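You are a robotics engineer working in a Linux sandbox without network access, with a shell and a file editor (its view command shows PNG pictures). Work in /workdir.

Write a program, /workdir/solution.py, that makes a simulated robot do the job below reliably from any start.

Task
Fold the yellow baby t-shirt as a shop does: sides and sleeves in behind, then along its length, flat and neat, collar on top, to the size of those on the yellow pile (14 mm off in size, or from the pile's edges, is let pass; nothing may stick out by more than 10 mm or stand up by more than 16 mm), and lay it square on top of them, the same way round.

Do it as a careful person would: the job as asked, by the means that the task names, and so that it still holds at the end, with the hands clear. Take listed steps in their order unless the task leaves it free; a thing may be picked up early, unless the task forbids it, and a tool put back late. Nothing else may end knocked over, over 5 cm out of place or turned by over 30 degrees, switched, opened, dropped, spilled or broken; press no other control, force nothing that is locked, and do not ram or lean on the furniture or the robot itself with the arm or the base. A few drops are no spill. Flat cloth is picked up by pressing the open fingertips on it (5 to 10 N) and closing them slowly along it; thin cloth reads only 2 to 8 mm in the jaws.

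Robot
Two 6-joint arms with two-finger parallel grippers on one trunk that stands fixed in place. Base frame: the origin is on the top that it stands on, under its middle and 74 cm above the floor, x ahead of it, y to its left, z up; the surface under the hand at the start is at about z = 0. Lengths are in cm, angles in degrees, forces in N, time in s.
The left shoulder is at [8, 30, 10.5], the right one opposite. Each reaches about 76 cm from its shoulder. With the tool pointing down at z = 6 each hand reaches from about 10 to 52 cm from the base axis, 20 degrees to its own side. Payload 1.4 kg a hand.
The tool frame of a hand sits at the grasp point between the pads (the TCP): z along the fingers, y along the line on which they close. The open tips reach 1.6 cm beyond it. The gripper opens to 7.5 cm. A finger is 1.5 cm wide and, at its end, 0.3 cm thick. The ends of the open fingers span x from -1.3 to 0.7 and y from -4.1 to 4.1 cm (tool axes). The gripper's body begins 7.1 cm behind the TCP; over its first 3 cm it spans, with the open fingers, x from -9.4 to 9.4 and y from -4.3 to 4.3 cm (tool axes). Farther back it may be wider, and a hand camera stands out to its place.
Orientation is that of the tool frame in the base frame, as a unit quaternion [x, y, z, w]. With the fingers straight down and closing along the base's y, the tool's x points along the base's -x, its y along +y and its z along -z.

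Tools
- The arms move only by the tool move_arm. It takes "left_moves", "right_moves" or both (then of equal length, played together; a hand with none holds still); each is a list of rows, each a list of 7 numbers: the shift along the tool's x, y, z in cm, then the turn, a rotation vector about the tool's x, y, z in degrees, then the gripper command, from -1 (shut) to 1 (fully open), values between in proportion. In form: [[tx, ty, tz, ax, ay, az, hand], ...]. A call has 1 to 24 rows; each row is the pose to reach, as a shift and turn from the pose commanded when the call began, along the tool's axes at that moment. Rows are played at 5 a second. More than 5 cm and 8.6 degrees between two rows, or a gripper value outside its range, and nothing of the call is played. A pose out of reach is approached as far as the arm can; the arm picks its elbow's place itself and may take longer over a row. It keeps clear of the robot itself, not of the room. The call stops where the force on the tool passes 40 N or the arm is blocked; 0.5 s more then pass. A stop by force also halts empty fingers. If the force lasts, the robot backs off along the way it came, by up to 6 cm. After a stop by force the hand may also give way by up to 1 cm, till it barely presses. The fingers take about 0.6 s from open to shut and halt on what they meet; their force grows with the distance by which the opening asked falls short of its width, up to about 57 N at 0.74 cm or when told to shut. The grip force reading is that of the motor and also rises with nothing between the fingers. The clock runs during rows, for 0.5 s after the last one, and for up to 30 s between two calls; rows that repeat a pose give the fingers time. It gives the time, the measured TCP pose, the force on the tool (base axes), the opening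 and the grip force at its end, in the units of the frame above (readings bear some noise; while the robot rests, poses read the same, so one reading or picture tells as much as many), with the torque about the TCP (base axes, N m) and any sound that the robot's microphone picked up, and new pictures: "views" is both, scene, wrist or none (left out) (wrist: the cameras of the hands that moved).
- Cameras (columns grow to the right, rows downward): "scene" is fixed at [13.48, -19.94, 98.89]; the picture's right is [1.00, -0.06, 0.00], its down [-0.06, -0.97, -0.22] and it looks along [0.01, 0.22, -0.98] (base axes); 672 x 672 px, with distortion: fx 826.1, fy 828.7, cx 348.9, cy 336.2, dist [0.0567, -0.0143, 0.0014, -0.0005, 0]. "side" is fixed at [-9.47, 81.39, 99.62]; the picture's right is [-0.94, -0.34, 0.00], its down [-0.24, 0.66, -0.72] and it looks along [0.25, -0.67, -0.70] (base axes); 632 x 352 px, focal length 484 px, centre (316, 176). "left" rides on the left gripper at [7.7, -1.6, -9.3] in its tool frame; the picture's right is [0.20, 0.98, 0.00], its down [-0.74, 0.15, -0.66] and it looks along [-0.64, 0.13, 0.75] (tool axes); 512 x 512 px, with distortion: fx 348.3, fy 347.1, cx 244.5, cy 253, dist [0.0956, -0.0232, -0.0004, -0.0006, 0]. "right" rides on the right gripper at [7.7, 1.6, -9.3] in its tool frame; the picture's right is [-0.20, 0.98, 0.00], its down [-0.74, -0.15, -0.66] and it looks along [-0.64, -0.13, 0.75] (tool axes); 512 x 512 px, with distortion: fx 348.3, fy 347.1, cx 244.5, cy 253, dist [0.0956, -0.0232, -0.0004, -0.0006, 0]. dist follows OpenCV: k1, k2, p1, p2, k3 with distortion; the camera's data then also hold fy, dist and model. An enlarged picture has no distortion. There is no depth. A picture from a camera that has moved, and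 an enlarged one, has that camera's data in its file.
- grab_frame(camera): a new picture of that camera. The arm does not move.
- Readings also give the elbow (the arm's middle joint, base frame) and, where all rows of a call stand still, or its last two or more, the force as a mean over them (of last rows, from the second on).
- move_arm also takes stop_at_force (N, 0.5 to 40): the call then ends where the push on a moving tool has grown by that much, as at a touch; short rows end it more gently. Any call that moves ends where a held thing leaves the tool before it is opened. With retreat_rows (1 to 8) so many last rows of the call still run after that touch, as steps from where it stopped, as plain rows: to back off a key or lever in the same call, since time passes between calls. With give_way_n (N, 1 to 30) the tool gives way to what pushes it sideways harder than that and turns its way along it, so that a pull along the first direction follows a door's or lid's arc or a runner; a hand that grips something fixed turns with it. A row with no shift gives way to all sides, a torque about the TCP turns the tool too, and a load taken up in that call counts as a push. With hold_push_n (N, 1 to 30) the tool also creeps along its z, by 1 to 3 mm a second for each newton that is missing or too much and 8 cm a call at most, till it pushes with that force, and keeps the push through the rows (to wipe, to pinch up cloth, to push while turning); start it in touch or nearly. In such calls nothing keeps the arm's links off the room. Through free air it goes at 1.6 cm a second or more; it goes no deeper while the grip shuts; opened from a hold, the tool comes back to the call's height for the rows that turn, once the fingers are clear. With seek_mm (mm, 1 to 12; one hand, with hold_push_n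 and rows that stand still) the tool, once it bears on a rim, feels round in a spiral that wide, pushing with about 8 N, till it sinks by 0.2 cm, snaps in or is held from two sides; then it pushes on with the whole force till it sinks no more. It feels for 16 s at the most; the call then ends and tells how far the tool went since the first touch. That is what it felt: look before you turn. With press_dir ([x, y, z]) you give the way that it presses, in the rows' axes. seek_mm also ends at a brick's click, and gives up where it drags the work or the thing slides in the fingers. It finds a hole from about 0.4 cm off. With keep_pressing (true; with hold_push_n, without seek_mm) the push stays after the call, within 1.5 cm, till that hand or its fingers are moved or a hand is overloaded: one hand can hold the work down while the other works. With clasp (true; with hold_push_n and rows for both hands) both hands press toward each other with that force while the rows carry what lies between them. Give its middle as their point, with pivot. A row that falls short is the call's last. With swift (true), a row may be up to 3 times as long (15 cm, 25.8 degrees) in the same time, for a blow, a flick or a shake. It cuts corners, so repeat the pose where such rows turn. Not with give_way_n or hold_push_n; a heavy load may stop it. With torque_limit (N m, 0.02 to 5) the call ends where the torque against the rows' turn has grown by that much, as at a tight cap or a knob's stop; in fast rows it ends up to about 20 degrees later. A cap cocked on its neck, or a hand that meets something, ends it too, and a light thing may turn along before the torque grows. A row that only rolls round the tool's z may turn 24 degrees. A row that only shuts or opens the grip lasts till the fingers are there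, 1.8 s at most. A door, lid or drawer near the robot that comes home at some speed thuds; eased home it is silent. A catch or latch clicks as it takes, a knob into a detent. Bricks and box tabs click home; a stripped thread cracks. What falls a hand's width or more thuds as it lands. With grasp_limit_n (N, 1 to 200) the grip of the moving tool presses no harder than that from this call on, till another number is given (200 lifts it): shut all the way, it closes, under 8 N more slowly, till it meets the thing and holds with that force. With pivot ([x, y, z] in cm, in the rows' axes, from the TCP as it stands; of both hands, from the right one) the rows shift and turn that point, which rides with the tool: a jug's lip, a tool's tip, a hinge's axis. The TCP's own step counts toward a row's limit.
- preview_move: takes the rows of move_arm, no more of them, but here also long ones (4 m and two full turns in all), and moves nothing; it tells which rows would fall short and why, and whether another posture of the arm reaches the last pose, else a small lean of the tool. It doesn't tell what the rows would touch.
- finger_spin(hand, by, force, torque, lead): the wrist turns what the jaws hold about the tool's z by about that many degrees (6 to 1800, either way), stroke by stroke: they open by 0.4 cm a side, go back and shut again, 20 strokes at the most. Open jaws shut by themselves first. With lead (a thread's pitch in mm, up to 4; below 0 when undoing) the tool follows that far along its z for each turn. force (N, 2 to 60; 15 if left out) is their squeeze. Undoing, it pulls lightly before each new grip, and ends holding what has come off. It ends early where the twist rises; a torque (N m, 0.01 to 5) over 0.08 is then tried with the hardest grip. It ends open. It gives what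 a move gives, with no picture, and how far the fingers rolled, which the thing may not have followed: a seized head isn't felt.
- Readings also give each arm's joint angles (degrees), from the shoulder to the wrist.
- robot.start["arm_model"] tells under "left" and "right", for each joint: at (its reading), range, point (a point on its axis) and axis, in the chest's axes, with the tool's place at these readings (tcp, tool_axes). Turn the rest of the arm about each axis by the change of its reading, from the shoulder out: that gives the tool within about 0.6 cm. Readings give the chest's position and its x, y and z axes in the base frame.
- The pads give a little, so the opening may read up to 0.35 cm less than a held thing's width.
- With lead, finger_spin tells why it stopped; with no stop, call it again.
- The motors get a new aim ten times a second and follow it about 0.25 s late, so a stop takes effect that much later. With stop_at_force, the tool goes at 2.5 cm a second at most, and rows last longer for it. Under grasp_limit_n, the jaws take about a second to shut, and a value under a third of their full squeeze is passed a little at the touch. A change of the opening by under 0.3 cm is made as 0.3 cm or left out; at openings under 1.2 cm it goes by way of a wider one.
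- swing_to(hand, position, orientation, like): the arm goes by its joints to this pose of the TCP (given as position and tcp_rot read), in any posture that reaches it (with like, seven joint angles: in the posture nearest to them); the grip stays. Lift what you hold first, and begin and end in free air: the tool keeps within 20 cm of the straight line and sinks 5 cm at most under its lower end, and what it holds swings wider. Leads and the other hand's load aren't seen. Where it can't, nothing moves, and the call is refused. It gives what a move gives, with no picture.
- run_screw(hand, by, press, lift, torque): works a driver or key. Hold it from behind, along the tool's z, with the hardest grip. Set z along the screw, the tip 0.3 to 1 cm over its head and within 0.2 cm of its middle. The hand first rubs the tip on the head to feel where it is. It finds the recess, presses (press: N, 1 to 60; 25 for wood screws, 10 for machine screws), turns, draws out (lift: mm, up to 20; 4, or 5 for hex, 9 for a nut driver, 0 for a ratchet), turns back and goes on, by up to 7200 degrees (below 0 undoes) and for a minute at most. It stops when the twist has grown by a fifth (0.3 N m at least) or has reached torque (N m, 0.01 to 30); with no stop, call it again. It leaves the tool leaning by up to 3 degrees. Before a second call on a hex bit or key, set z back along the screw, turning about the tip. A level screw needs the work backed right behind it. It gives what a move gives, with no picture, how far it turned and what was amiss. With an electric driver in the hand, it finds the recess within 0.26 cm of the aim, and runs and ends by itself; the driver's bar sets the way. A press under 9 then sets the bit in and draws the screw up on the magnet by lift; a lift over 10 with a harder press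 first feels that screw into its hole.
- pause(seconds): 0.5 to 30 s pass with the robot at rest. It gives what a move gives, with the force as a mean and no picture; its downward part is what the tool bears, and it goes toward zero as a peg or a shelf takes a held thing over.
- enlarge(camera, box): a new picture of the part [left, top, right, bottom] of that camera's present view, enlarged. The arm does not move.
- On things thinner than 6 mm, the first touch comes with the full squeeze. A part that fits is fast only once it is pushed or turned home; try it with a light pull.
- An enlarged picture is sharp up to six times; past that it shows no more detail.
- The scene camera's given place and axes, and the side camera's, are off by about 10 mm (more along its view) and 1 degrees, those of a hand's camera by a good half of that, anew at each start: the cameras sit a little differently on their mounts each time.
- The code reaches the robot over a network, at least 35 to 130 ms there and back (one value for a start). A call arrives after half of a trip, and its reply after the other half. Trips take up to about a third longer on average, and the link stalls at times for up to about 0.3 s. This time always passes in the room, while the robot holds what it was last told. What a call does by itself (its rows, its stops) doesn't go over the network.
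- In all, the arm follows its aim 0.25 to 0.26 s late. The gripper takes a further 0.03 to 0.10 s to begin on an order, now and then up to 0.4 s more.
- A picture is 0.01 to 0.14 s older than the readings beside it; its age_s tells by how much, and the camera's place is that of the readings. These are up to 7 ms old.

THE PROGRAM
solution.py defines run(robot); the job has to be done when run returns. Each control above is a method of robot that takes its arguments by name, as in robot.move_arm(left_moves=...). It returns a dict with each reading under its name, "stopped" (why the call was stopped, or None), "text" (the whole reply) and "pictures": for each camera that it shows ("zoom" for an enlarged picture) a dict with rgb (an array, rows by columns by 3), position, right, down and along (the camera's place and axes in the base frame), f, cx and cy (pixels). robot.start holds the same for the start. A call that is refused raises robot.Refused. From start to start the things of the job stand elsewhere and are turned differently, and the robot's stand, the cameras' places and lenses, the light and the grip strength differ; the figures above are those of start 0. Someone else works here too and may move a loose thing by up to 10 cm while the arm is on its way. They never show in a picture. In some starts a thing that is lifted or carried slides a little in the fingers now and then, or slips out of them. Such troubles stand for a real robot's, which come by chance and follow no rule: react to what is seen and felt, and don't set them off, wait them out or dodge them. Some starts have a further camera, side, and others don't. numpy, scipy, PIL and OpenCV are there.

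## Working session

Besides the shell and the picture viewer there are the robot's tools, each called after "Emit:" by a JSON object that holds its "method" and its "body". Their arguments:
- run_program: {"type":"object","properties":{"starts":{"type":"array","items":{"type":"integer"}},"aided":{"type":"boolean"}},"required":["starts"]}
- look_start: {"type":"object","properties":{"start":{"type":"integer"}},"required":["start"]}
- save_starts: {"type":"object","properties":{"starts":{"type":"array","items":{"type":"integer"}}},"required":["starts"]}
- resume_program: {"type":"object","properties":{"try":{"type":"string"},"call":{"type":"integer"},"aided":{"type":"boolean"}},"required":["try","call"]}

Start 0 reads:
time_s: 0.0
left_position: [39.78, 29.6, 12.59]
left_tcp_rot: [0.0, 1.0, -0.004, -0.01]
left_force: [0.3, 0.2, -0.7]
left_moment: [-0.01, -0.03, 0.01]
left_opening: 7.5
left_gripper_force: 0.0
left_joint angles: [0.4, 25.9, 0.0, 72.7, 82.5, 89.6, 0.4]
left_elbow: [19.48, 29.9, 34.2]
right_position: [39.85, -29.71, 12.49]
right_tcp_rot: [-0.009, 1.0, 0.004, -0.017]
right_force: [1.2, 0.5, 0.4]
right_moment: [0.04, 0.04, 0.01]
right_opening: 7.5
right_gripper_force: 0.0
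right_joint angles: [0.4, 26.8, 0.0, 71.7, 83.3, 89.5, -0.6]
right_elbow: [19.9, -29.9, 34.11]
chest position: [0.02, -0.01, 10.49]
chest axes: [[1.0, 0.0, 0.0], [0.0, 1.0, 0.0], [0.0, 0.0, 1.0]]
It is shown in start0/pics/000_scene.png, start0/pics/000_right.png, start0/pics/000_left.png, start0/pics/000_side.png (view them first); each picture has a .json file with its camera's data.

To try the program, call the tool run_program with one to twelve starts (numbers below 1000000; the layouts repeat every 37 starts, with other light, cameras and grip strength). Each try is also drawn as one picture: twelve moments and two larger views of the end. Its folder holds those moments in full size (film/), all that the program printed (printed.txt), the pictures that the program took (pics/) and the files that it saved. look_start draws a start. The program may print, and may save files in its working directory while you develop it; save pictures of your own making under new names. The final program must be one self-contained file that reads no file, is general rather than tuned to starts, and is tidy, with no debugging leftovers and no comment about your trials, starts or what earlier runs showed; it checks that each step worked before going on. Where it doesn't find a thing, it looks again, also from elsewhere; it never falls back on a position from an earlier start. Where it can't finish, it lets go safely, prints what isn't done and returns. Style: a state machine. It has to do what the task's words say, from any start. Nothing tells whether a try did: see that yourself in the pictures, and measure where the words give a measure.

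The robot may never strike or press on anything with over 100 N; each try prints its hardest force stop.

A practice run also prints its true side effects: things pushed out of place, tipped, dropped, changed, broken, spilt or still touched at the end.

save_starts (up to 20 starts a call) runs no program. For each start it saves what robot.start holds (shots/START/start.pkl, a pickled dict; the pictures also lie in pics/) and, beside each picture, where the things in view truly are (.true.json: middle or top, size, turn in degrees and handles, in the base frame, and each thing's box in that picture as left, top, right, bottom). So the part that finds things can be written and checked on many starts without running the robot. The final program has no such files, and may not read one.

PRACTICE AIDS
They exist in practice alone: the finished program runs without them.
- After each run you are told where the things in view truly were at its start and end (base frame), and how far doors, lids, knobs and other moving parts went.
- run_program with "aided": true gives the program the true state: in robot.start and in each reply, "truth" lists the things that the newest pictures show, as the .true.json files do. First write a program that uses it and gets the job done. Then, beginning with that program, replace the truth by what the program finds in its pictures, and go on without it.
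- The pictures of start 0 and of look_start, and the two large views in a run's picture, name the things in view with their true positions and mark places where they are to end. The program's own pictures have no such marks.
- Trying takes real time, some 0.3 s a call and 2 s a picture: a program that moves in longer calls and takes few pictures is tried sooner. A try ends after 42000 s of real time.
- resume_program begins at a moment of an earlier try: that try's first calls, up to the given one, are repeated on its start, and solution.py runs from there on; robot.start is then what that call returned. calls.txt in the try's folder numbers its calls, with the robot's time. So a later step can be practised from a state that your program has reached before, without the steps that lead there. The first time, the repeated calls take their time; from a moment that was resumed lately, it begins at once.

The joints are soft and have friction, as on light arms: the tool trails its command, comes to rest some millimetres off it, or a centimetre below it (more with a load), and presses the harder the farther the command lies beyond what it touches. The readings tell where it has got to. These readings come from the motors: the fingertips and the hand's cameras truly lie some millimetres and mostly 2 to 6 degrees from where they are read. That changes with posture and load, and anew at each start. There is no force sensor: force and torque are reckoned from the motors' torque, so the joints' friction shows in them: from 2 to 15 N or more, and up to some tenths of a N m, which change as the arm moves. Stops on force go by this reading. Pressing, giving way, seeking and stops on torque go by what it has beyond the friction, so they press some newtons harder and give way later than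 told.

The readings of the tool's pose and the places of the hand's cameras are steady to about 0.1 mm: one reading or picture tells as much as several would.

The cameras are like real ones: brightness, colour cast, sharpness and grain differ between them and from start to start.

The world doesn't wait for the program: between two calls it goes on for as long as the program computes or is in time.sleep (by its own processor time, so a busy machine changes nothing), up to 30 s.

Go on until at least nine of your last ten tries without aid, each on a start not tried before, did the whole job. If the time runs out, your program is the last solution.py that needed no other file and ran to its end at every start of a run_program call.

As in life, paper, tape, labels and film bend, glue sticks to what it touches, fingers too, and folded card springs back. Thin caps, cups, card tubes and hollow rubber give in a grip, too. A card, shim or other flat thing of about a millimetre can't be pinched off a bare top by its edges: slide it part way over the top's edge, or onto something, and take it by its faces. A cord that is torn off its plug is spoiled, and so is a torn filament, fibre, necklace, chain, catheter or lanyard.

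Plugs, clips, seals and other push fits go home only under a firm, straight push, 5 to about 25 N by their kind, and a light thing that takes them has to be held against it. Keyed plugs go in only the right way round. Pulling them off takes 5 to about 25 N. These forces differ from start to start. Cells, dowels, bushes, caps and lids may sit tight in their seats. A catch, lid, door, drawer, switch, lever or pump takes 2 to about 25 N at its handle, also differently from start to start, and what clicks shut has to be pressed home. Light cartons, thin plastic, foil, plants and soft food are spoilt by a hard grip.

```bash
cd /workdir; ls -laR . | head -50; cat start0/pics/*.json; nproc; free -g; python3 -V
```

```text
.:
total 16
drwxr-xr-x  4 agent agent 4096 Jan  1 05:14 .
drwxr-xr-x 22 root  root  4096 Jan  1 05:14 ..
drwxr-xr-x  2 agent agent 4096 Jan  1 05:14 pics
drwxr-xr-x  3 agent agent 4096 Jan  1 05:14 start0

./pics:
total 8
drwxr-xr-x 2 agent agent 4096 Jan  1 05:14 .
drwxr-xr-x 4 agent agent 4096 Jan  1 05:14 ..

./start0:
total 12
drwxr-xr-x 3 agent agent 4096 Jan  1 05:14 .
drwxr-xr-x 4 agent agent 4096 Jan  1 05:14 ..
drwxr-xr-x 2 agent agent 4096 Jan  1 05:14 pics

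./start0/pics:
total 1392
drwxr-xr-x 2 agent agent   4096 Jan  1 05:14 .
drwxr-xr-x 3 agent agent   4096 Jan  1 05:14 ..
-rw-r--r-- 1 agent agent    276 Jan  1  1970 000_left.json
-rw-r--r-- 1 agent agent 264519 Jan  1  1970 000_left.png
-rw-r--r-- 1 agent agent    275 Jan  1  1970 000_right.json
-rw-r--r-- 1 agent agent 346723 Jan  1  1970 000_right.png
-rw-r--r-- 1 agent agent    273 Jan  1  1970 000_scene.json
-rw-r--r-- 1 agent agent 478177 Jan  1  1970 000_scene.png
-rw-r--r-- 1 agent agent    193 Jan  1  1970 000_side.json
-rw-r--r-- 1 agent agent 303979 Jan  1  1970 000_side.png
{"position": [32.21, 28.06, 22.06], "right": [-0.2032, 0.9792, -0.0033], "down": [0.7516, 0.1582, 0.6404], "along": [0.6275, 0.1277, -0.7681], "f": 348.3, "cx": 244.5, "cy": 253.0, "fy": 347.1, "dist": [0.0956, -0.0232, -0.0004, -0.0006, 0], "model": "radial", "age_s": 0.032}{"position": [32.35, -28.36, 22.11], "right": [0.1855, 0.9826, 0.0012], "down": [0.7628, -0.1448, 0.6302], "along": [0.6195, -0.116, -0.7764], "f": 348.3, "cx": 244.5, "cy": 253.0, "fy": 347.1, "dist": [0.0956, -0.0232, -0.0004, -0.0006, 0], "model": "radial", "age_s": 0.04}{"position": [13.48, -19.94, 98.89], "right": [0.9981, -0.0616, 0.0], "down": [-0.06, -0.9733, -0.2216], "along": [0.0136, 0.2212, -0.9751], "f": 826.1, "cx": 348.9, "cy": 336.2, "fy": 828.7, "dist": [0.0567, -0.0143, 0.0014, -0.0005, 0], "model": "radial", "age_s": 0.037}{"position": [-9.47, 81.39, 99.62], "right": [-0.939, -0.3439, 0.0], "down": [-0.2404, 0.6564, -0.7151], "along": [0.2459, -0.6715, -0.699], "f": 483.6, "cx": 316.0, "cy": 176.0, "age_s": 0.04}2
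               total        used        free      shared  buff/cache   available
Mem:               3           0           3           0           0           3
Swap:              0           0           0
Python 3.13.15
```

View /workdir/start0/pics/000_scene.png

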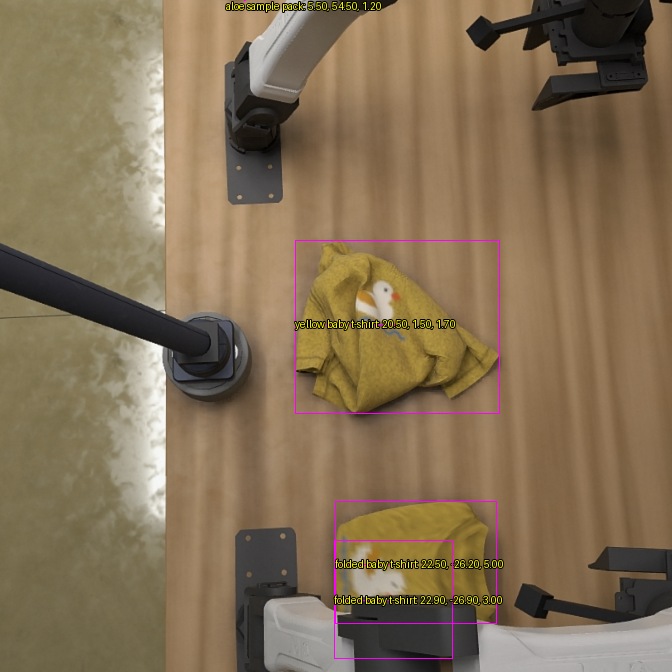

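View /workdir/start0/pics/000_right.png

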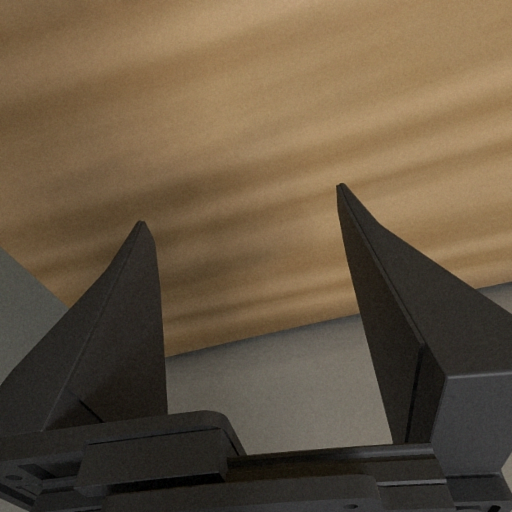

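View /workdir/start0/pics/000_left.png

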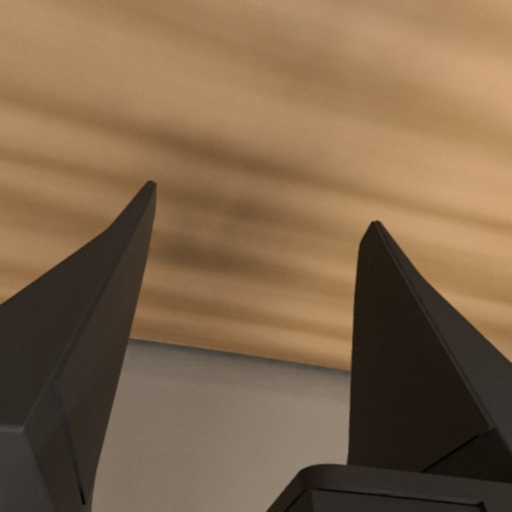

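View /workdir/start0/pics/000_side.png

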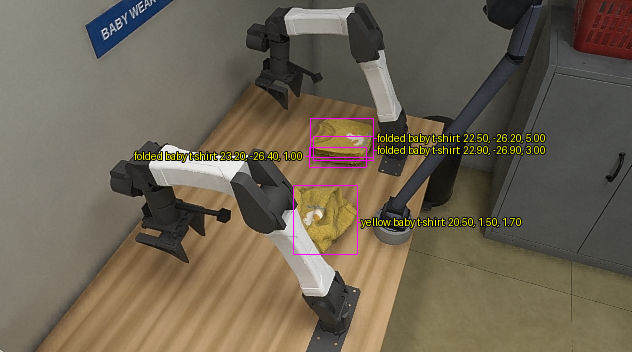

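Emit:
{"method": "save_starts", "body": {"starts": [0,1,2,3,4,5,6,7,8,9,10,11,12,13,14,15,16,17,18,19]}}

```text
shots/0: start.pkl, pics/000_scene.true.json, pics/000_right.true.json, pics/000_left.true.json, pics/000_side.true.json
shots/1: start.pkl, pics/000_scene.true.json, pics/000_right.true.json, pics/000_left.true.json, pics/000_side.true.json
shots/2: start.pkl, pics/000_scene.true.json, pics/000_right.true.json, pics/000_left.true.json, pics/000_side.true.json
shots/3: start.pkl, pics/000_scene.true.json, pics/000_right.true.json, pics/000_left.true.json, pics/000_side.true.json
shots/4: start.pkl, pics/000_scene.true.json, pics/000_right.true.json, pics/000_left.true.json, pics/000_side.true.json
shots/5: start.pkl, pics/000_scene.true.json, pics/000_right.true.json, pics/000_left.true.json, pics/000_side.true.json
shots/6: start.pkl, pics/000_scene.true.json, pics/000_right.true.json, pics/000_left.true.json, pics/000_side.true.json
shots/7: start.pkl, pics/000_scene.true.json, pics/000_right.true.json, pics/000_left.true.json, pics/000_side.true.json
shots/8: start.pkl, pics/000_scene.true.json, pics/000_right.true.json, pics/000_left.true.json, pics/000_side.true.json
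shots/9: start.pkl, pics/000_scene.true.json, pics/000_right.true.json, pics/000_left.true.json, pics/000_side.true.json
shots/10: start.pkl, pics/000_scene.true.json, pics/000_right.true.json, pics/000_left.true.json, pics/000_side.true.json
shots/11: start.pkl, pics/000_scene.true.json, pics/000_right.true.json, pics/000_left.true.json, pics/000_side.true.json
shots/12: start.pkl, pics/000_scene.true.json, pics/000_right.true.json, pics/000_left.true.json, pics/000_side.true.json
shots/13: start.pkl, pics/000_scene.true.json, pics/000_right.true.json, pics/000_left.true.json, pics/000_side.true.json
shots/14: start.pkl, pics/000_scene.true.json, pics/000_right.true.json, pics/000_left.true.json, pics/000_side.true.json
shots/15: start.pkl, pics/000_scene.true.json, pics/000_right.true.json, pics/000_left.true.json, pics/000_side.true.json
shots/16: start.pkl, pics/000_scene.true.json, pics/000_right.true.json, pics/000_left.true.json, pics/000_side.true.json
shots/17: start.pkl, pics/000_scene.true.json, pics/000_right.true.json, pics/000_left.true.json, pics/000_side.true.json
shots/18: start.pkl, pics/000_scene.true.json, pics/000_right.true.json, pics/000_left.true.json, pics/000_side.true.json
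shots/19: start.pkl, pics/000_scene.true.json, pics/000_right.true.json, pics/000_left.true.json, pics/000_side.true.json
```

```bash
cd /workdir; ls -R shots | head -40; cat shots/0/*.true.json shots/0/pics/*.true.json 2>/dev/null| head -150; pip list 2>/dev/null; which gcc g++ cc clang
```

```text
shots:
0
1
10
11
12
13
14
15
16
17
18
19
2
3
4
5
6
7
8
9

shots/0:
pics
start.pkl

shots/0/pics:
000_left.json
000_left.png
000_left.true.json
000_right.json
000_right.png
000_right.true.json
000_scene.json
000_scene.png
000_scene.true.json
000_side.json
000_side.png
000_side.true.json

{"time_s": 0.0, "things": [{"name": "yellow baby t-shirt", "centre": [20.5, 1.5, 1.7], "corners": [[10.3, -1.9, 1.0], [17.1, -7.6, 3.2], [35.0, -1.1, 0.7], [16.1, 14.3, 1.1]], "top_z": 5.3, "own_corners": [[21.0, 5.8, 0.2], [18.4, 2.6, 0.2], [28.9, -4.2, 0.2], [13.4, -1.0, 1.2]], "lies_open": 0.35, "neck": [16.7, 9.4, 0.3]}, {"name": "folded baby t-shirt", "centre": [22.5, -26.2, 5.0], "size": [16.3, 17.8, 2.0], "yaw": -89.0, "tilt": 0, "foot_top_z": [4.0, 6.0]}, {"name": "folded baby t-shirt", "centre": [22.9, -26.9, 3.0], "size": [16.3, 17.8, 2.0], "yaw": -88.0, "tilt": 0, "foot_top_z": [1.8, 4.2]}, {"name": "folded baby t-shirt", "centre": [23.2, -26.4, 1.0], "size": [16.3, 17.8, 2.0], "yaw": -91.0, "tilt": 0, "foot_top_z": [-0.2, 2.2]}, {"name": "aloe sample pack", "centre": [5.5, 54.5, 1.2], "size": [10.0, 2.4, 5.2], "yaw": -86.0, "tilt": 90, "foot_top_z": [0.0, 2.4]}]}{"time_s": 0.0, "things": [{"name": "yellow baby t-shirt", "centre": [20.5, 1.5, 1.7], "corners": [[10.3, -1.9, 1.0], [17.1, -7.6, 3.2], [35.0, -1.1, 0.7], [16.1, 14.3, 1.1]], "top_z": 5.3, "own_corners": [[21.0, 5.8, 0.2], [18.4, 2.6, 0.2], [28.9, -4.2, 0.2], [13.4, -1.0, 1.2]], "lies_open": 0.35, "neck": [16.7, 9.4, 0.3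]}, {"name": "folded baby t-shirt", "centre": [22.5, -26.2, 5.0], "size": [16.3, 17.8, 2.0], "yaw": -89.0, "tilt": 0, "foot_top_z": [4.0, 6.0]}, {"name": "folded baby t-shirt", "centre": [22.9, -26.9, 3.0], "size": [16.3, 17.8, 2.0], "yaw": -88.0, "tilt": 0, "foot_top_z": [1.8, 4.2]}, {"name": "folded baby t-shirt", "centre": [23.2, -26.4, 1.0], "size": [16.3, 17.8, 2.0], "yaw": -91.0, "tilt": 0, "foot_top_z": [-0.2, 2.2]}, {"name": "aloe sample pack", "centre": [5.5, 54.5, 1.2], "size": [10.0, 2.4, 5.2], "yaw": -86.0, "tilt": 90, "foot_top_z": [0.0, 2.4]}]}{"time_s": 0.0, "things": [{"name": "yellow baby t-shirt", "centre": [20.5, 1.5, 1.7], "corners": [[10.3, -1.9, 1.0], [17.1, -7.6, 3.2], [35.0, -1.1, 0.7], [16.1, 14.3, 1.1]], "top_z": 5.3, "own_corners": [[21.0, 5.8, 0.2], [18.4, 2.6, 0.2], [28.9, -4.2, 0.2], [13.4, -1.0, 1.2]], "lies_open": 0.35, "neck": [16.7, 9.4, 0.3], "box": [295, 240, 499, 413]}, {"name": "folded baby t-shirt", "centre": [22.5, -26.2, 5.0], "size": [16.3, 17.8, 2.0], "yaw": -89.0, "tilt": 0, "foot_top_z": [4.0, 6.0], "box": [335, 501, 496, 623]}, {"name": "folded baby t-shirt", "centre": [22.9, -26.9, 3.0], "size": [16.3, 17.8, 2.0], "yaw": -88.0, "tilt": 0, "foot_top_z": [1.8, 4.2], "box": [334, 540, 452, 658]}, {"name": "folded baby t-shirt", "centre": [23.2, -26.4, 1.0], "size": [16.3, 17.8, 2.0], "yaw": -91.0, "tilt": 0, "foot_top_z": [-0.2, 2.2]}, {"name": "aloe sample pack", "centre": [5.5, 54.5, 1.2], "size": [10.0, 2.4, 5.2], "yaw": -86.0, "tilt": 90, "foot_top_z": [0.0, 2.4], "box": [226, -15, 265, -5]}]}{"time_s": 0.0, "things": [{"name": "yellow baby t-shirt", "centre": [20.5, 1.5, 1.7], "corners": [[10.3, -1.9, 1.0], [17.1, -7.6, 3.2], [35.0, -1.1, 0.7], [16.1, 14.3, 1.1]], "top_z": 5.3, "own_corners": [[21.0, 5.8, 0.2], [18.4, 2.6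, 0.2], [28.9, -4.2, 0.2], [13.4, -1.0, 1.2]], "lies_open": 0.35, "neck": [16.7, 9.4, 0.3], "box": [293, 185, 357, 254]}, {"name": "folded baby t-shirt", "centre": [22.5, -26.2, 5.0], "size": [16.3, 17.8, 2.0], "yaw": -89.0, "tilt": 0, "foot_top_z": [4.0, 6.0], "box": [310, 118, 373, 157]}, {"name": "folded baby t-shirt", "centre": [22.9, -26.9, 3.0], "size": [16.3, 17.8, 2.0], "yaw": -88.0, "tilt": 0, "foot_top_z": [1.8, 4.2], "box": [313, 136, 373, 160]}, {"name": "folded baby t-shirt", "centre": [23.2, -26.4, 1.0], "size": [16.3, 17.8, 2.0], "yaw": -91.0, "tilt": 0, "foot_top_z": [-0.2, 2.2], "box": [309, 147, 366, 167]}, {"name": "aloe sample pack", "centre": [5.5, 54.5, 1.2], "size": [10.0, 2.4, 5.2], "yaw": -86.0, "tilt": 90, "foot_top_z": [0.0, 2.4]}]}which: no gcc in (/usr/local/sbin:/usr/local/bin:/usr/sbin:/usr/bin:/sbin:/bin)
which: no g++ in (/usr/local/sbin:/usr/local/bin:/usr/sbin:/usr/bin:/sbin:/bin)
which: no cc in (/usr/local/sbin:/usr/local/bin:/usr/sbin:/usr/bin:/sbin:/bin)
which: no clang in (/usr/local/sbin:/usr/local/bin:/usr/sbin:/usr/bin:/sbin:/bin)
```

Emit:
{"method": "save_starts", "body": {"starts": [20,21,22,23,24,25,26,27,28,29,30,31,32,33,34,35,36,37,38,39]}}

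```text
shots/20: start.pkl, pics/000_scene.true.json, pics/000_right.true.json, pics/000_left.true.json, pics/000_side.true.json
shots/21: start.pkl, pics/000_scene.true.json, pics/000_right.true.json, pics/000_left.true.json, pics/000_side.true.json
shots/22: start.pkl, pics/000_scene.true.json, pics/000_right.true.json, pics/000_left.true.json, pics/000_side.true.json
shots/23: start.pkl, pics/000_scene.true.json, pics/000_right.true.json, pics/000_left.true.json, pics/000_side.true.json
shots/24: start.pkl, pics/000_scene.true.json, pics/000_right.true.json, pics/000_left.true.json, pics/000_side.true.json
shots/25: start.pkl, pics/000_scene.true.json, pics/000_right.true.json, pics/000_left.true.json, pics/000_side.true.json
shots/26: start.pkl, pics/000_scene.true.json, pics/000_right.true.json, pics/000_left.true.json, pics/000_side.true.json
shots/27: start.pkl, pics/000_scene.true.json, pics/000_right.true.json, pics/000_left.true.json, pics/000_side.true.json
shots/28: start.pkl, pics/000_scene.true.json, pics/000_right.true.json, pics/000_left.true.json, pics/000_side.true.json
shots/29: start.pkl, pics/000_scene.true.json, pics/000_right.true.json, pics/000_left.true.json, pics/000_side.true.json
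shots/30: start.pkl, pics/000_scene.true.json, pics/000_right.true.json, pics/000_left.true.json, pics/000_side.true.json
shots/31: start.pkl, pics/000_scene.true.json, pics/000_right.true.json, pics/000_left.true.json, pics/000_side.true.json
shots/32: start.pkl, pics/000_scene.true.json, pics/000_right.true.json, pics/000_left.true.json, pics/000_side.true.json
shots/33: start.pkl, pics/000_scene.true.json, pics/000_right.true.json, pics/000_left.true.json, pics/000_side.true.json
shots/34: start.pkl, pics/000_scene.true.json, pics/000_right.true.json, pics/000_left.true.json, pics/000_side.true.json
shots/35: start.pkl, pics/000_scene.true.json, pics/000_right.true.json, pics/000_left.true.json, pics/000_side.true.json
shots/36: start.pkl, pics/000_scene.true.json, pics/000_right.true.json, pics/000_left.true.json, pics/000_side.true.json
shots/37: start.pkl, pics/000_scene.true.json, pics/000_right.true.json, pics/000_left.true.json, pics/000_side.true.json
shots/38: start.pkl, pics/000_scene.true.json, pics/000_right.true.json, pics/000_left.true.json, pics/000_side.true.json
shots/39: start.pkl, pics/000_scene.true.json, pics/000_right.true.json, pics/000_left.true.json, pics/000_side.true.json
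```

```bash
cd /workdir; mkdir -p tmp; cat > tmp/mont.py <<'E'
import pickle,json,cv2,numpy as np,sys
ims=[]
for s in range(40):
    d=pickle.load(open(f'shots/{s}/start.pkl','rb'))
    if s==0:
        for k,v in d.items():
            if k!='pictures': print(k,v)
            else: print({kk:{a:(b if a!='rgb' else b.shape) for a,b in vv.items()} for kk,vv in v.items()})
    t=json.load(open(f'shots/{s}/pics/000_scene.true.json'))
    p=d['pictures']['scene']
    print(s,list(d['pictures']),p['rgb'].shape,p['position'],p['along'],p['right'],round(p['f']))
    for th in t['things']:
        print('    ',{k:v for k,v in th.items() if k not in('box','corners','foot_top_z','tilt')})
    im=cv2.resize(p['rgb'][...,::-1],(448,448),interpolation=cv2.INTER_AREA).copy()
    cv2.putText(im,str(s),(5,25),0,1,(0,0,255),2)
    ims.append(im)
for k in range(0,40,12):
    g=ims[k:k+12]
    while len(g)<12: g.append(np.zeros_like(ims[0]))
    cv2.imwrite(f'tmp/m{k//12}.jpg',np.vstack([np.hstack(g[i:i+4]) for i in range(0,12,4)]))
E
python3 tmp/mont.py > tmp/out.txt; head -c 14000 tmp/out.txt; python3 -c "
import importlib,pkgutil
print([m.name for m in pkgutil.iter_modules() if not m.name.startswith('_')][-400:])" | tr -d "'" | head -c 4000
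```

```text
stopped None
text time_s: 0.0
left_position: [39.78, 29.6, 12.59]
left_tcp_rot: [0.0, 1.0, -0.004, -0.01]
left_force: [0.3, 0.2, -0.7]
left_moment: [-0.01, -0.03, 0.01]
left_opening: 7.5
left_gripper_force: 0.0
left_joint angles: [0.4, 25.9, 0.0, 72.7, 82.5, 89.6, 0.4]
left_elbow: [19.48, 29.9, 34.2]
right_position: [39.85, -29.71, 12.49]
right_tcp_rot: [-0.009, 1.0, 0.004, -0.017]
right_force: [1.2, 0.5, 0.4]
right_moment: [0.04, 0.04, 0.01]
right_opening: 7.5
right_gripper_force: 0.0
right_joint angles: [0.4, 26.8, 0.0, 71.7, 83.3, 89.5, -0.6]
right_elbow: [19.9, -29.9, 34.11]
chest position: [0.02, -0.01, 10.49]
chest axes: [[1.0, 0.0, 0.0], [0.0, 1.0, 0.0], [0.0, 0.0, 1.0]]
time_s 0.0
left_position [39.78, 29.6, 12.59]
left_tcp_rot [0.0, 1.0, -0.004, -0.01]
left_force [0.3, 0.2, -0.7]
left_moment [-0.01, -0.03, 0.01]
left_opening 7.5
left_gripper_force 0.0
left_joint angles [0.4, 25.9, 0.0, 72.7, 82.5, 89.6, 0.4]
left_elbow [19.48, 29.9, 34.2]
right_position [39.85, -29.71, 12.49]
right_tcp_rot [-0.009, 1.0, 0.004, -0.017]
right_force [1.2, 0.5, 0.4]
right_moment [0.04, 0.04, 0.01]
right_opening 7.5
right_gripper_force 0.0
right_joint angles [0.4, 26.8, 0.0, 71.7, 83.3, 89.5, -0.6]
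right_elbow [19.9, -29.9, 34.11]
chest position [0.02, -0.01, 10.49]
chest axes [[1.0, 0.0, 0.0], [0.0, 1.0, 0.0], [0.0, 0.0, 1.0]]
{'scene': {'position': array([ 13.48, -19.94,  98.89]), 'right': array([ 0.9981, -0.0616,  0.    ]), 'down': array([-0.06  , -0.9733, -0.2216]), 'along': array([ 0.0136,  0.2212, -0.9751]), 'f': 826.1, 'cx': 348.9, 'cy': 336.2, 'fy': 828.7, 'dist': array([ 0.0567, -0.0143,  0.0014, -0.0005,  0.    ]), 'model': 'radial', 'age_s': 0.037, 'rgb': (672, 672, 3)}, 'right': {'position': array([ 32.35, -28.36,  22.11]), 'right': array([0.1855, 0.9826, 0.0012]), 'down': array([ 0.7628, -0.1448,  0.6302]), 'along': array([ 0.6195, -0.116 , -0.7764]), 'f': 348.3, 'cx': 244.5, 'cy': 253.0, 'fy': 347.1, 'dist': array([ 0.0956, -0.0232, -0.0004, -0.0006,  0.    ]), 'model': 'radial', 'age_s': 0.04, 'rgb': (512, 512, 3)}, 'left': {'position': array([32.21, 28.06, 22.06]), 'right': array([-0.2032,  0.9792, -0.0033]), 'down': array([0.7516, 0.1582, 0.6404]), 'along': array([ 0.6275,  0.1277, -0.7681]), 'f': 348.3, 'cx': 244.5, 'cy': 253.0, 'fy': 347.1, 'dist': array([ 0.0956, -0.0232, -0.0004, -0.0006,  0.    ]), 'model': 'radial', 'age_s': 0.032, 'rgb': (512, 512, 3)}, 'side': {'position': array([-9.47, 81.39, 99.62]), 'right': array([-0.939 , -0.3439,  0.    ]), 'down': array([-0.2404,  0.6564, -0.7151]), 'along': array([ 0.2459, -0.6715, -0.699 ]), 'f': 483.6, 'cx': 316.0, 'cy': 176.0, 'age_s': 0.04, 'rgb': (352, 632, 3)}}
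arm_model {'left': {'at': [0.44, 25.92, 0.0, 72.72, 82.5, 89.59, 0.44], 'range': [[-148.0, 173.0], [-88.0, 118.0], [0.0, 0.0], [2.0, 175.0], [-88.0, 88.0], [2.0, 178.0], [-118.0, 118.0]], 'point': [[6.0, 30.0, -4.09], [8.0, 29.98, 0.0], [8.0, 29.98, 0.0], [19.54, 29.89, 23.75], [44.66, 29.7, 26.0], [48.46, 29.67, 18.53], [44.44, 29.68, 15.08]], 'axis': [[0.0, 0.0, -1.0], [0.0077, 1.0, 0.0], [0.0, 0.0, 0.0], [0.0077, 1.0, 0.0], [0.0077, 1.0, 0.0], [0.9998, -0.0077, -0.0198], [0.0199, 0.007, 0.9998]], 'slides': [False, False, False, False, False, False, False], 'tcp': [39.78, 29.59, 2.07], 'tool_axes': [[-0.9998, 0.0, 0.0199], [-0.0002, 1.0, -0.007], [-0.0199, -0.007, -0.9998]]}, 'right': {'at': [0.38, 26.82, 0.0, 71.72, 83.35, 89.54, -0.63], 'range': [[-148.0, 173.0], [-88.0, 118.0], [0.0, 0.0], [2.0, 175.0], [-88.0, 88.0], [2.0, 178.0], [-118.0, 118.0]], 'point': [[6.0, -30.0, -4.09], [8.0, -29.98, 0.0], [8.0, -29.98, 0.0], [19.91, -29.91, 23.56], [45.03, -29.74, 25.86], [48.73, -29.72, 18.33], [44.67, -29.72, 14.93]], 'axis': [[0.0, 0.0, 1.0], [-0.0066, 1.0, 0.0], [0.0, 0.0, 0.0], [-0.0066, 1.0, 0.0], [-0.0066, 1.0, 0.0], [-0.9994, -0.0066, 0.033], [-0.0331, 0.0078, -0.9994]], 'slides': [False, False, False, False, False, False, False], 'tcp': [39.84, -29.69, 1.99], 'tool_axes': [[-0.9993, -0.0176, 0.033], [-0.0174, 0.9998, 0.0084], [-0.0331, 0.0078, -0.9994]]}}
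0 ['scene', 'right', 'left', 'side'] (672, 672, 3) [ 13.48 -19.94  98.89] [ 0.0136  0.2212 -0.9751] [ 0.9981 -0.0616  0.    ] 826
     {'name': 'yellow baby t-shirt', 'centre': [20.5, 1.5, 1.7], 'top_z': 5.3, 'own_corners': [[21.0, 5.8, 0.2], [18.4, 2.6, 0.2], [28.9, -4.2, 0.2], [13.4, -1.0, 1.2]], 'lies_open': 0.35, 'neck': [16.7, 9.4, 0.3]}
     {'name': 'folded baby t-shirt', 'centre': [22.5, -26.2, 5.0], 'size': [16.3, 17.8, 2.0], 'yaw': -89.0}
     {'name': 'folded baby t-shirt', 'centre': [22.9, -26.9, 3.0], 'size': [16.3, 17.8, 2.0], 'yaw': -88.0}
     {'name': 'folded baby t-shirt', 'centre': [23.2, -26.4, 1.0], 'size': [16.3, 17.8, 2.0], 'yaw': -91.0}
     {'name': 'aloe sample pack', 'centre': [5.5, 54.5, 1.2], 'size': [10.0, 2.4, 5.2], 'yaw': -86.0}
1 ['scene', 'right', 'left', 'side'] (672, 672, 3) [17.17 -8.03 97.38] [ 0.1308  0.0613 -0.9895] [ 0.4246 -0.9054  0.    ] 791
     {'name': 'yellow baby t-shirt', 'centre': [22.8, 23.2, 1.7], 'top_z': 5.2, 'own_corners': [[19.9, 20.0, 0.2], [23.9, 21.1, 0.2], [19.3, 32.7, 0.2], [30.1, 21.1, 1.2]], 'lies_open': 0.35, 'neck': [21.3, 14.6, 0.3]}
     {'name': 'aloe sample pack', 'centre': [34.5, -34.5, 1.2], 'size': [10.0, 2.4, 5.2], 'yaw': 94.0}
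     {'name': 'rose sample pack', 'centre': [25.0, -34.5, 1.2], 'size': [10.0, 2.4, 5.2], 'yaw': 85.0}
     {'name': 'teal sample box inner wall', 'centre': [25.0, -48.2, 0.2], 'handles': [[25.0, -46.6, 0.2]], 'moves': 'turns', 'axis': [1.0, 0.0, 0.0], 'pivot': [25.0, -50.6, 0.2], 'now': -0.0, 'shut_open': [90.0, 0.0]}
     {'name': 'camomile sample pack', 'centre': [15.5, -34.5, 1.2], 'size': [10.0, 2.4, 5.2], 'yaw': 92.0}
     {'name': 'teal sample box wall top', 'centre': [25.0, -50.9, 0.2], 'moves': 'turns', 'axis': [1.0, 0.0, 0.0], 'pivot': [25.0, -51.3, 0.2], 'now': -0.0, 'shut_open': [90.0, 0.0]}
     {'name': 'folded baby t-shirt', 'centre': [23.5, 52.0, 5.0], 'size': [16.3, 17.8, 2.0], 'yaw': 106.0}
     {'name': 'folded baby t-shirt', 'centre': [23.1, 52.1, 3.0], 'size': [16.3, 17.8, 2.0], 'yaw': 107.0}
     {'name': 'folded baby t-shirt', 'centre': [22.7, 51.4, 1.0], 'size': [16.3, 17.8, 2.0], 'yaw': 105.0}
     {'name': 'teal sample box front wall', 'centre': [25.0, -53.7, 0.2], 'moves': 'turns', 'axis': [1.0, 0.0, 0.0], 'pivot': [25.0, -56.2, 0.2], 'now': -0.0, 'shut_open': [90.0, 0.0]}
     {'name': 'teal sample box right front ear', 'centre': [12.4, -53.6, 0.2], 'handles': [[12.8, -51.3, 0.2]], 'moves': 'turns', 'axis': [1.0, 0.0, 0.0], 'pivot': [12.3, -56.5, 0.2], 'now': -0.0, 'shut_open': [90.0, 0.0]}
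     {'name': 'teal sample box', 'centre': [25.0, -64.8, 0.2], 'size': [20.3, 17.3, 0.3], 'yaw': -180.0}
2 ['scene', 'right', 'left', 'side'] (672, 672, 3) [ 27.48 -20.75  97.95] [-0.0158  0.2004 -0.9796] [0.9969 0.0787 0.    ] 549
     {'name': 'yellow baby t-shirt', 'centre': [17.6, 3.3, 1.7], 'top_z': 5.2, 'own_corners': [[20.8, 6.2, 0.2], [16.8, 5.5, 0.2], [20.2, -6.5, 0.2], [10.6, 6.1, 1.2]], 'lies_open': 0.35, 'neck': [20.0, 11.7, 0.3]}
     {'name': 'folded baby t-shirt', 'centre': [23.2, -32.2, 5.0], 'size': [16.3, 17.8, 2.0], 'yaw': -67.0}
     {'name': 'folded baby t-shirt', 'centre': [23.6, -32.5, 3.0], 'size': [16.3, 17.8, 2.0], 'yaw': -66.0}
     {'name': 'folded baby t-shirt', 'centre': [23.9, -31.6, 1.0], 'size': [16.3, 17.8, 2.0], 'yaw': -68.0}
     {'name': 'camomile sample pack', 'centre': [24.5, 54.5, 1.2], 'size': [10.0, 2.4, 5.2], 'yaw': -88.0}
     {'name': 'aloe sample pack', 'centre': [5.5, 54.5, 1.2], 'size': [10.0, 2.4, 5.2], 'yaw': -86.0}
3 ['scene', 'right', 'left', 'side'] (672, 672, 3) [ 10.63 -11.43  96.2 ] [ 0.1941  0.0795 -0.9778] [ 0.3793 -0.9253  0.    ] 842
     {'name': 'yellow baby t-shirt', 'centre': [23.9, 11.0, 1.7], 'top_z': 5.2, 'own_corners': [[22.2, 7.0, 0.2], [25.6, 9.3, 0.2], [17.5, 18.8, 0.2], [31.5, 11.3, 1.2]], 'lies_open': 0.35, 'neck': [25.3, 2.3, 0.3]}
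     {'name': 'folded baby t-shirt', 'centre': [33.9, 40.0, 5.0], 'size': [16.3, 17.8, 2.0], 'yaw': 125.0}
     {'name': 'aloe sample pack', 'centre': [39.5, -39.5, 1.2], 'size': [10.0, 2.4, 5.2], 'yaw': 94.0}
     {'name': 'folded baby t-shirt', 'centre': [33.5, 40.7, 3.0], 'size': [16.3, 17.8, 2.0], 'yaw': 126.0}
     {'name': 'folded baby t-shirt', 'centre': [33.3, 39.9, 1.0], 'size': [16.3, 17.8, 2.0], 'yaw': 123.0}
     {'name': 'rose sample pack', 'centre': [30.0, -39.5, 1.2], 'size': [10.0, 2.4, 5.2], 'yaw': 85.0}
4 ['scene', 'right', 'left', 'side'] (672, 672, 3) [ 30.87 -16.1   98.59] [-0.0613  0.2699 -0.9609] [0.9752 0.2214 0.    ] 552
     {'name': 'yellow baby t-shirt', 'centre': [19.4, -1.1, 1.7], 'top_z': 5.2, 'own_corners': [[20.6, 3.1, 0.2], [17.5, 0.3, 0.2], [26.6, -8.2, 0.2], [11.9, -2.3, 1.2]], 'lies_open': 0.35, 'neck': [17.0, 7.4, 0.3]}
     {'name': 'folded baby t-shirt', 'centre': [24.2, -21.5, 5.0], 'size': [16.3, 17.8, 2.0], 'yaw': -120.0}
     {'name': 'folded baby t-shirt', 'centre': [23.9, -22.5, 3.0], 'size': [16.3, 17.8, 2.0], 'yaw': -119.0}
     {'name': 'folded baby t-shirt', 'centre': [24.7, -22.1, 1.0], 'size': [16.3, 17.8, 2.0], 'yaw': -122.0}
     {'name': 'camomile sample pack', 'centre': [24.5, 54.5, 1.2], 'size': [10.0, 2.4, 5.2], 'yaw': -88.0}
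     {'name': 'aloe sample pack', 'centre': [5.5, 54.5, 1.2], 'size': [10.0, 2.4, 5.2], 'yaw': -86.0}
5 ['scene', 'right', 'left', 'side'] (672, 672, 3) [14.38 -7.87 98.69] [ 0.0713  0.04   -0.9966] [ 0.4894 -0.872   0.    ] 738
     {'name': 'yellow baby t-shirt', 'centre': [23.8, 10.9, 1.7], 'top_z': 5.2, 'own_corners': [[21.7, 7.1, 0.2], [25.4, 9.1, 0.2], [18.3, 19.4, 0.2], [31.4, 10.5, 1.2]], 'lies_open': 0.35, 'neck': [24.3, 2.1, 0.3]}
     {'name': 'folded baby t-shirt', 'centre': [29.3, 41.5, 5.0], 'size': [16.3, 17.8, 2.0], 'yaw': 64.0}
     {'name': 'folded baby t-shirt', 'centre': [29.5, 42.7, 3.0], 'size': [16.3, 17.8, 2.0], 'yaw': 65.0}
     {'name': 'aloe sample pack', 'centre': [34.5, -44.5, 1.2], 'size': [10.0, 2.4, 5.2], 'yaw': 94.0}
     {'name': 'folded baby t-shirt', 'centre': [28.8, 42.2, 1.0], 'size': [16.3, 17.8, 2.0], 'yaw': 62.0}
     {'name': 'camomile sample pack', 'centre': [15.5, -44.5, 1.2], 'size': [10.0, 2.4, 5.2], 'yaw': 92.0}
     {'name': 'teal sample box inner wall', 'centre': [25.0, -58.2, 0.2], 'handles': [[25.0, -56.6, 0.2]], 'moves': 'turns', 'axis': [1.0, 0.0, 0.0], 'pivot': [25.0, -60.6, 0.2], 'now': -0.0, 'shut_open': [90.0, 0.0]}
6 ['scene', 'right', 'left', 'side'] (672, 672, 3) [16.23 -3.12 96.82] [ 0.2047  0.0037 -0.9788] [ 0.0179 -0.9998  0.    ] 742
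     {'name': 'yellow baby t-shirt', 'centre': [23.7, 16.8, 1.7], 'top_z': 5.3, 'own_corners': [[20.3, 14.1, 0.2], [24.4, 14.6, 0.2], [21.6, 26.8, 0.2], [30.5, 13.6, 1.2]], 'lies_open': 0.34, 'neck': [20.8, 8.5, 0.3]}
     {'name': 'aloe sample pack', 'centre': [39.5, -34.5, 1.2], 'size': [10.0, 2.4, 5.2], 'yaw': 94.0}
     {'name': 'rose sample pack', 'centre': [30.0, -34.5, 1.2], 'size': [10.0, 2.4, 5.2], 'yaw': 85.0}
     {'name': 'camomile sample pack', 'centre': [20.5, -34.5, 1.2], 'size': [10.0, 2.4, 5.2], 'yaw': 92.0}
     {'name': 'teal sample box inner wall', 'centre': [30.0, -48.2, 0.2], 'handles': [[30.0, -46.6, 0.2]], 'moves': 'turns', 'axis': [1.0, 0.0, 0.0], 'pivot': [30.0, -50.6, 0.2], 'now': -0.0, 'shut_open': [90.0, 0.0]}
     {'name': 'teal sample box left front ear', 'centre': [42.6, -53.6, 0.2], 'handles': [[41.6, -51.3, 0.2]], 'moves': 'turns', 'axis': [1.0, 0.0, 0.0], 'pivot': [42.7, -56.5, 0.2], 'now': -0.0, 'shut_open': [90.0, 0.0]}
     {'name': 'folded baby t-shirt', 'centre': [19.3, 54.0, 5.0], 'size': [16.3, 17.8, 2.0], 'yaw': 95.0}
     {'name': 'folded baby t-shirt', 'centre': [18.8, 54.3, 3.0], 'size': [16.3, 17.8, 2.0], 'yaw': 96.0}
     {'name': 'folded baby t-shirt', 'centre': [18.3, 53.9, 1.0], 'size': [16.3, 17.8, 2.0], 'yaw': 94.0}
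7 ['scene', 'right', 'left', 'side'] (672, 672, 3) [23.51  7.04 97.93] [ 0.0897 -0.0102 -0.9959] [-0.1129 -0.9936  0.    ] 688
     {'name': 'yellow baby t-shirt', 'centre': [26.4, 19.8, 1.7], 'top_z': 5.3, 'own_corners': [[25.0, 15.7, 0.2], [28.2, 18.3, 0.2], [19.3, 27.1, 0.2], [33.9, 20.8, 1.2]], 'lies_open': 0.35, 'neck': [28.5, 11.3, 0.3]}
     {'name': 'aloe sample pack', 'centre': [34.5, -34.5, 1.2], 'size': [10.0, 2.4, 5.2], 'yaw': 94.0}
     {'name': 'rose sample pack', 'centre': [25.0, -34.5, 1.2], 'size': [10.0, 2.4, 5.2], 'yaw': 85.0}
     {'name': 'camomile sample pack', 'centre': [15.5, -34.5, 1.2], 'size': [10.0, 2.4, 5.2], 'yaw': 92.0}
     {'name': 'folded baby t-shirt', 'centre': [19.2, 50.3, 5.0], 'size': [16.3, 17.8, 2.0], 'yaw': 103.0}
     {'name': 'folded baby t-shirt', 'centre': [18.8, 50.5, 3.0], 'size': [16.3, 17.8, 2.0], 'yaw': 105.0}
     {'name': 'folded baby t-shirt', 'centre': [18.4, 49.7, 1.0], 'size': [16.3, 17.8, 2.0], 'yaw': 102.0}
8 ['scene', 'right', 'left', 'side'] (672, 672, 3) [-1.59 -4.09 92.94] [ 0.3274  0.0268 -0.9445] [ 0.0816 -0.9967  0.    ] 822
     {'name': 'yellow baby t-shirt', 'centre': [30.4, 22.0, 1.7], 'top_z': 5.2, 'own_corners': [[28.2, 18.2, 0.2], [31.9, 20.1, 0.2], [25.0, 30.6, 0.2], [37.9, 21.4, 1.2]], 'lies_open': 0.35, 'neck': [30.6, 13.2, 0.3]}
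     {'name': 'aloe sample pack', 'centre': [39.5, -34.5, 1.2], 'size': [10.0, 2.4, 5.2], 'yaw': 94.0}
     {'name': 'rose sample pack', 'centre': [30.0, -34.5, 1.2], 'size': [10.0, 2.4, 5.2], 'yaw': 85.0}
     {'name': 'camomile sample pack', 'centre': [20.5, -34.5, 1.2], 'size': [10.0, 2.4, 5.2], 'yaw': 92.0}
     {'name': 'teal sample box inner wall', 'centre': [30.0, -48.2, 0.2], 'handles': [[30.0, -46.6, 0.2]], 'moves': 'turns', 'axis': [1.0, 0.0, 0.0], 'pivot': [30.0, -50.6, 0.2], 'now': -0.0, 'shut_open': [90.0, 0.0]}
     {'name': 'folded baby t-shirt', 'centre': [22.6, 51.8, 5.0], 'size': [16.3, 17.8, 2.0], 'yaw': 89.0}
     {'name': 'folded baby t-shirt', 'centre': [22.3, 52.5, 3.0], 'size': [16.3, 17.8, 2.0], 'yaw': 90.0}
     {'name': 'folded baby t-shirt', 'centre': [21.9, 52.1, 1.0], 'size': [16.3,[cv2, robot_link, abc, antigravity, argparse, ast, asyncio, base64, bdb, bisect, bz2, cProfile, calendar, cmd, code, codecs, codeop, collections, colorsys, compileall, concurrent, configparser, contextlib, contextvars, copy, copyreg, csv, ctypes, curses, dataclasses, datetime, dbm, decimal, difflib, dis, doctest, email, encodings, ensurepip, enum, filecmp, fileinput, fnmatch, fractions, ftplib, functools, genericpath, getopt, getpass, gettext, glob, graphlib, gzip, hashlib, heapq, hmac, html, http, idlelib, imaplib, importlib, inspect, io, ipaddress, json, keyword, linecache, locale, logging, lzma, mailbox, mimetypes, modulefinder, multiprocessing, netrc, ntpath, nturl2path, numbers, opcode, operator, optparse, os, pathlib, pdb, pickle, pickletools, pkgutil, platform, plistlib, poplib, posixpath, pprint, profile, pstats, pty, py_compile, pyclbr, pydoc, pydoc_data, queue, quopri, random, re, reprlib, rlcompleter, runpy, sched, secrets, selectors, shelve, shlex, shutil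, signal, site, smtplib, socket, socketserver, sqlite3, sre_compile, sre_constants, sre_parse, ssl, stat, statistics, string, stringprep, struct, subprocess, symtable, sysconfig, tabnanny, tarfile, tempfile, test, textwrap, this, threading, timeit, tkinter, token, tokenize, tomllib, trace, traceback, tracemalloc, tty, turtle, turtledemo, types, typing, unittest, urllib, uuid, venv, warnings, wave, weakref, webbrowser, wsgiref, xml, xmlrpc, zipapp, zipfile, zipimport, zoneinfo, array, binascii, cmath, fcntl, grp, math, mmap, pyexpat, readline, resource, select, syslog, termios, unicodedata, xxlimited, xxlimited_35, xxsubtype, zlib, OpenGL, PIL, absl, etils, fsspec, glfw, importlib_resources, mujoco, numpy, scipy, typing_extensions, zipp]
```

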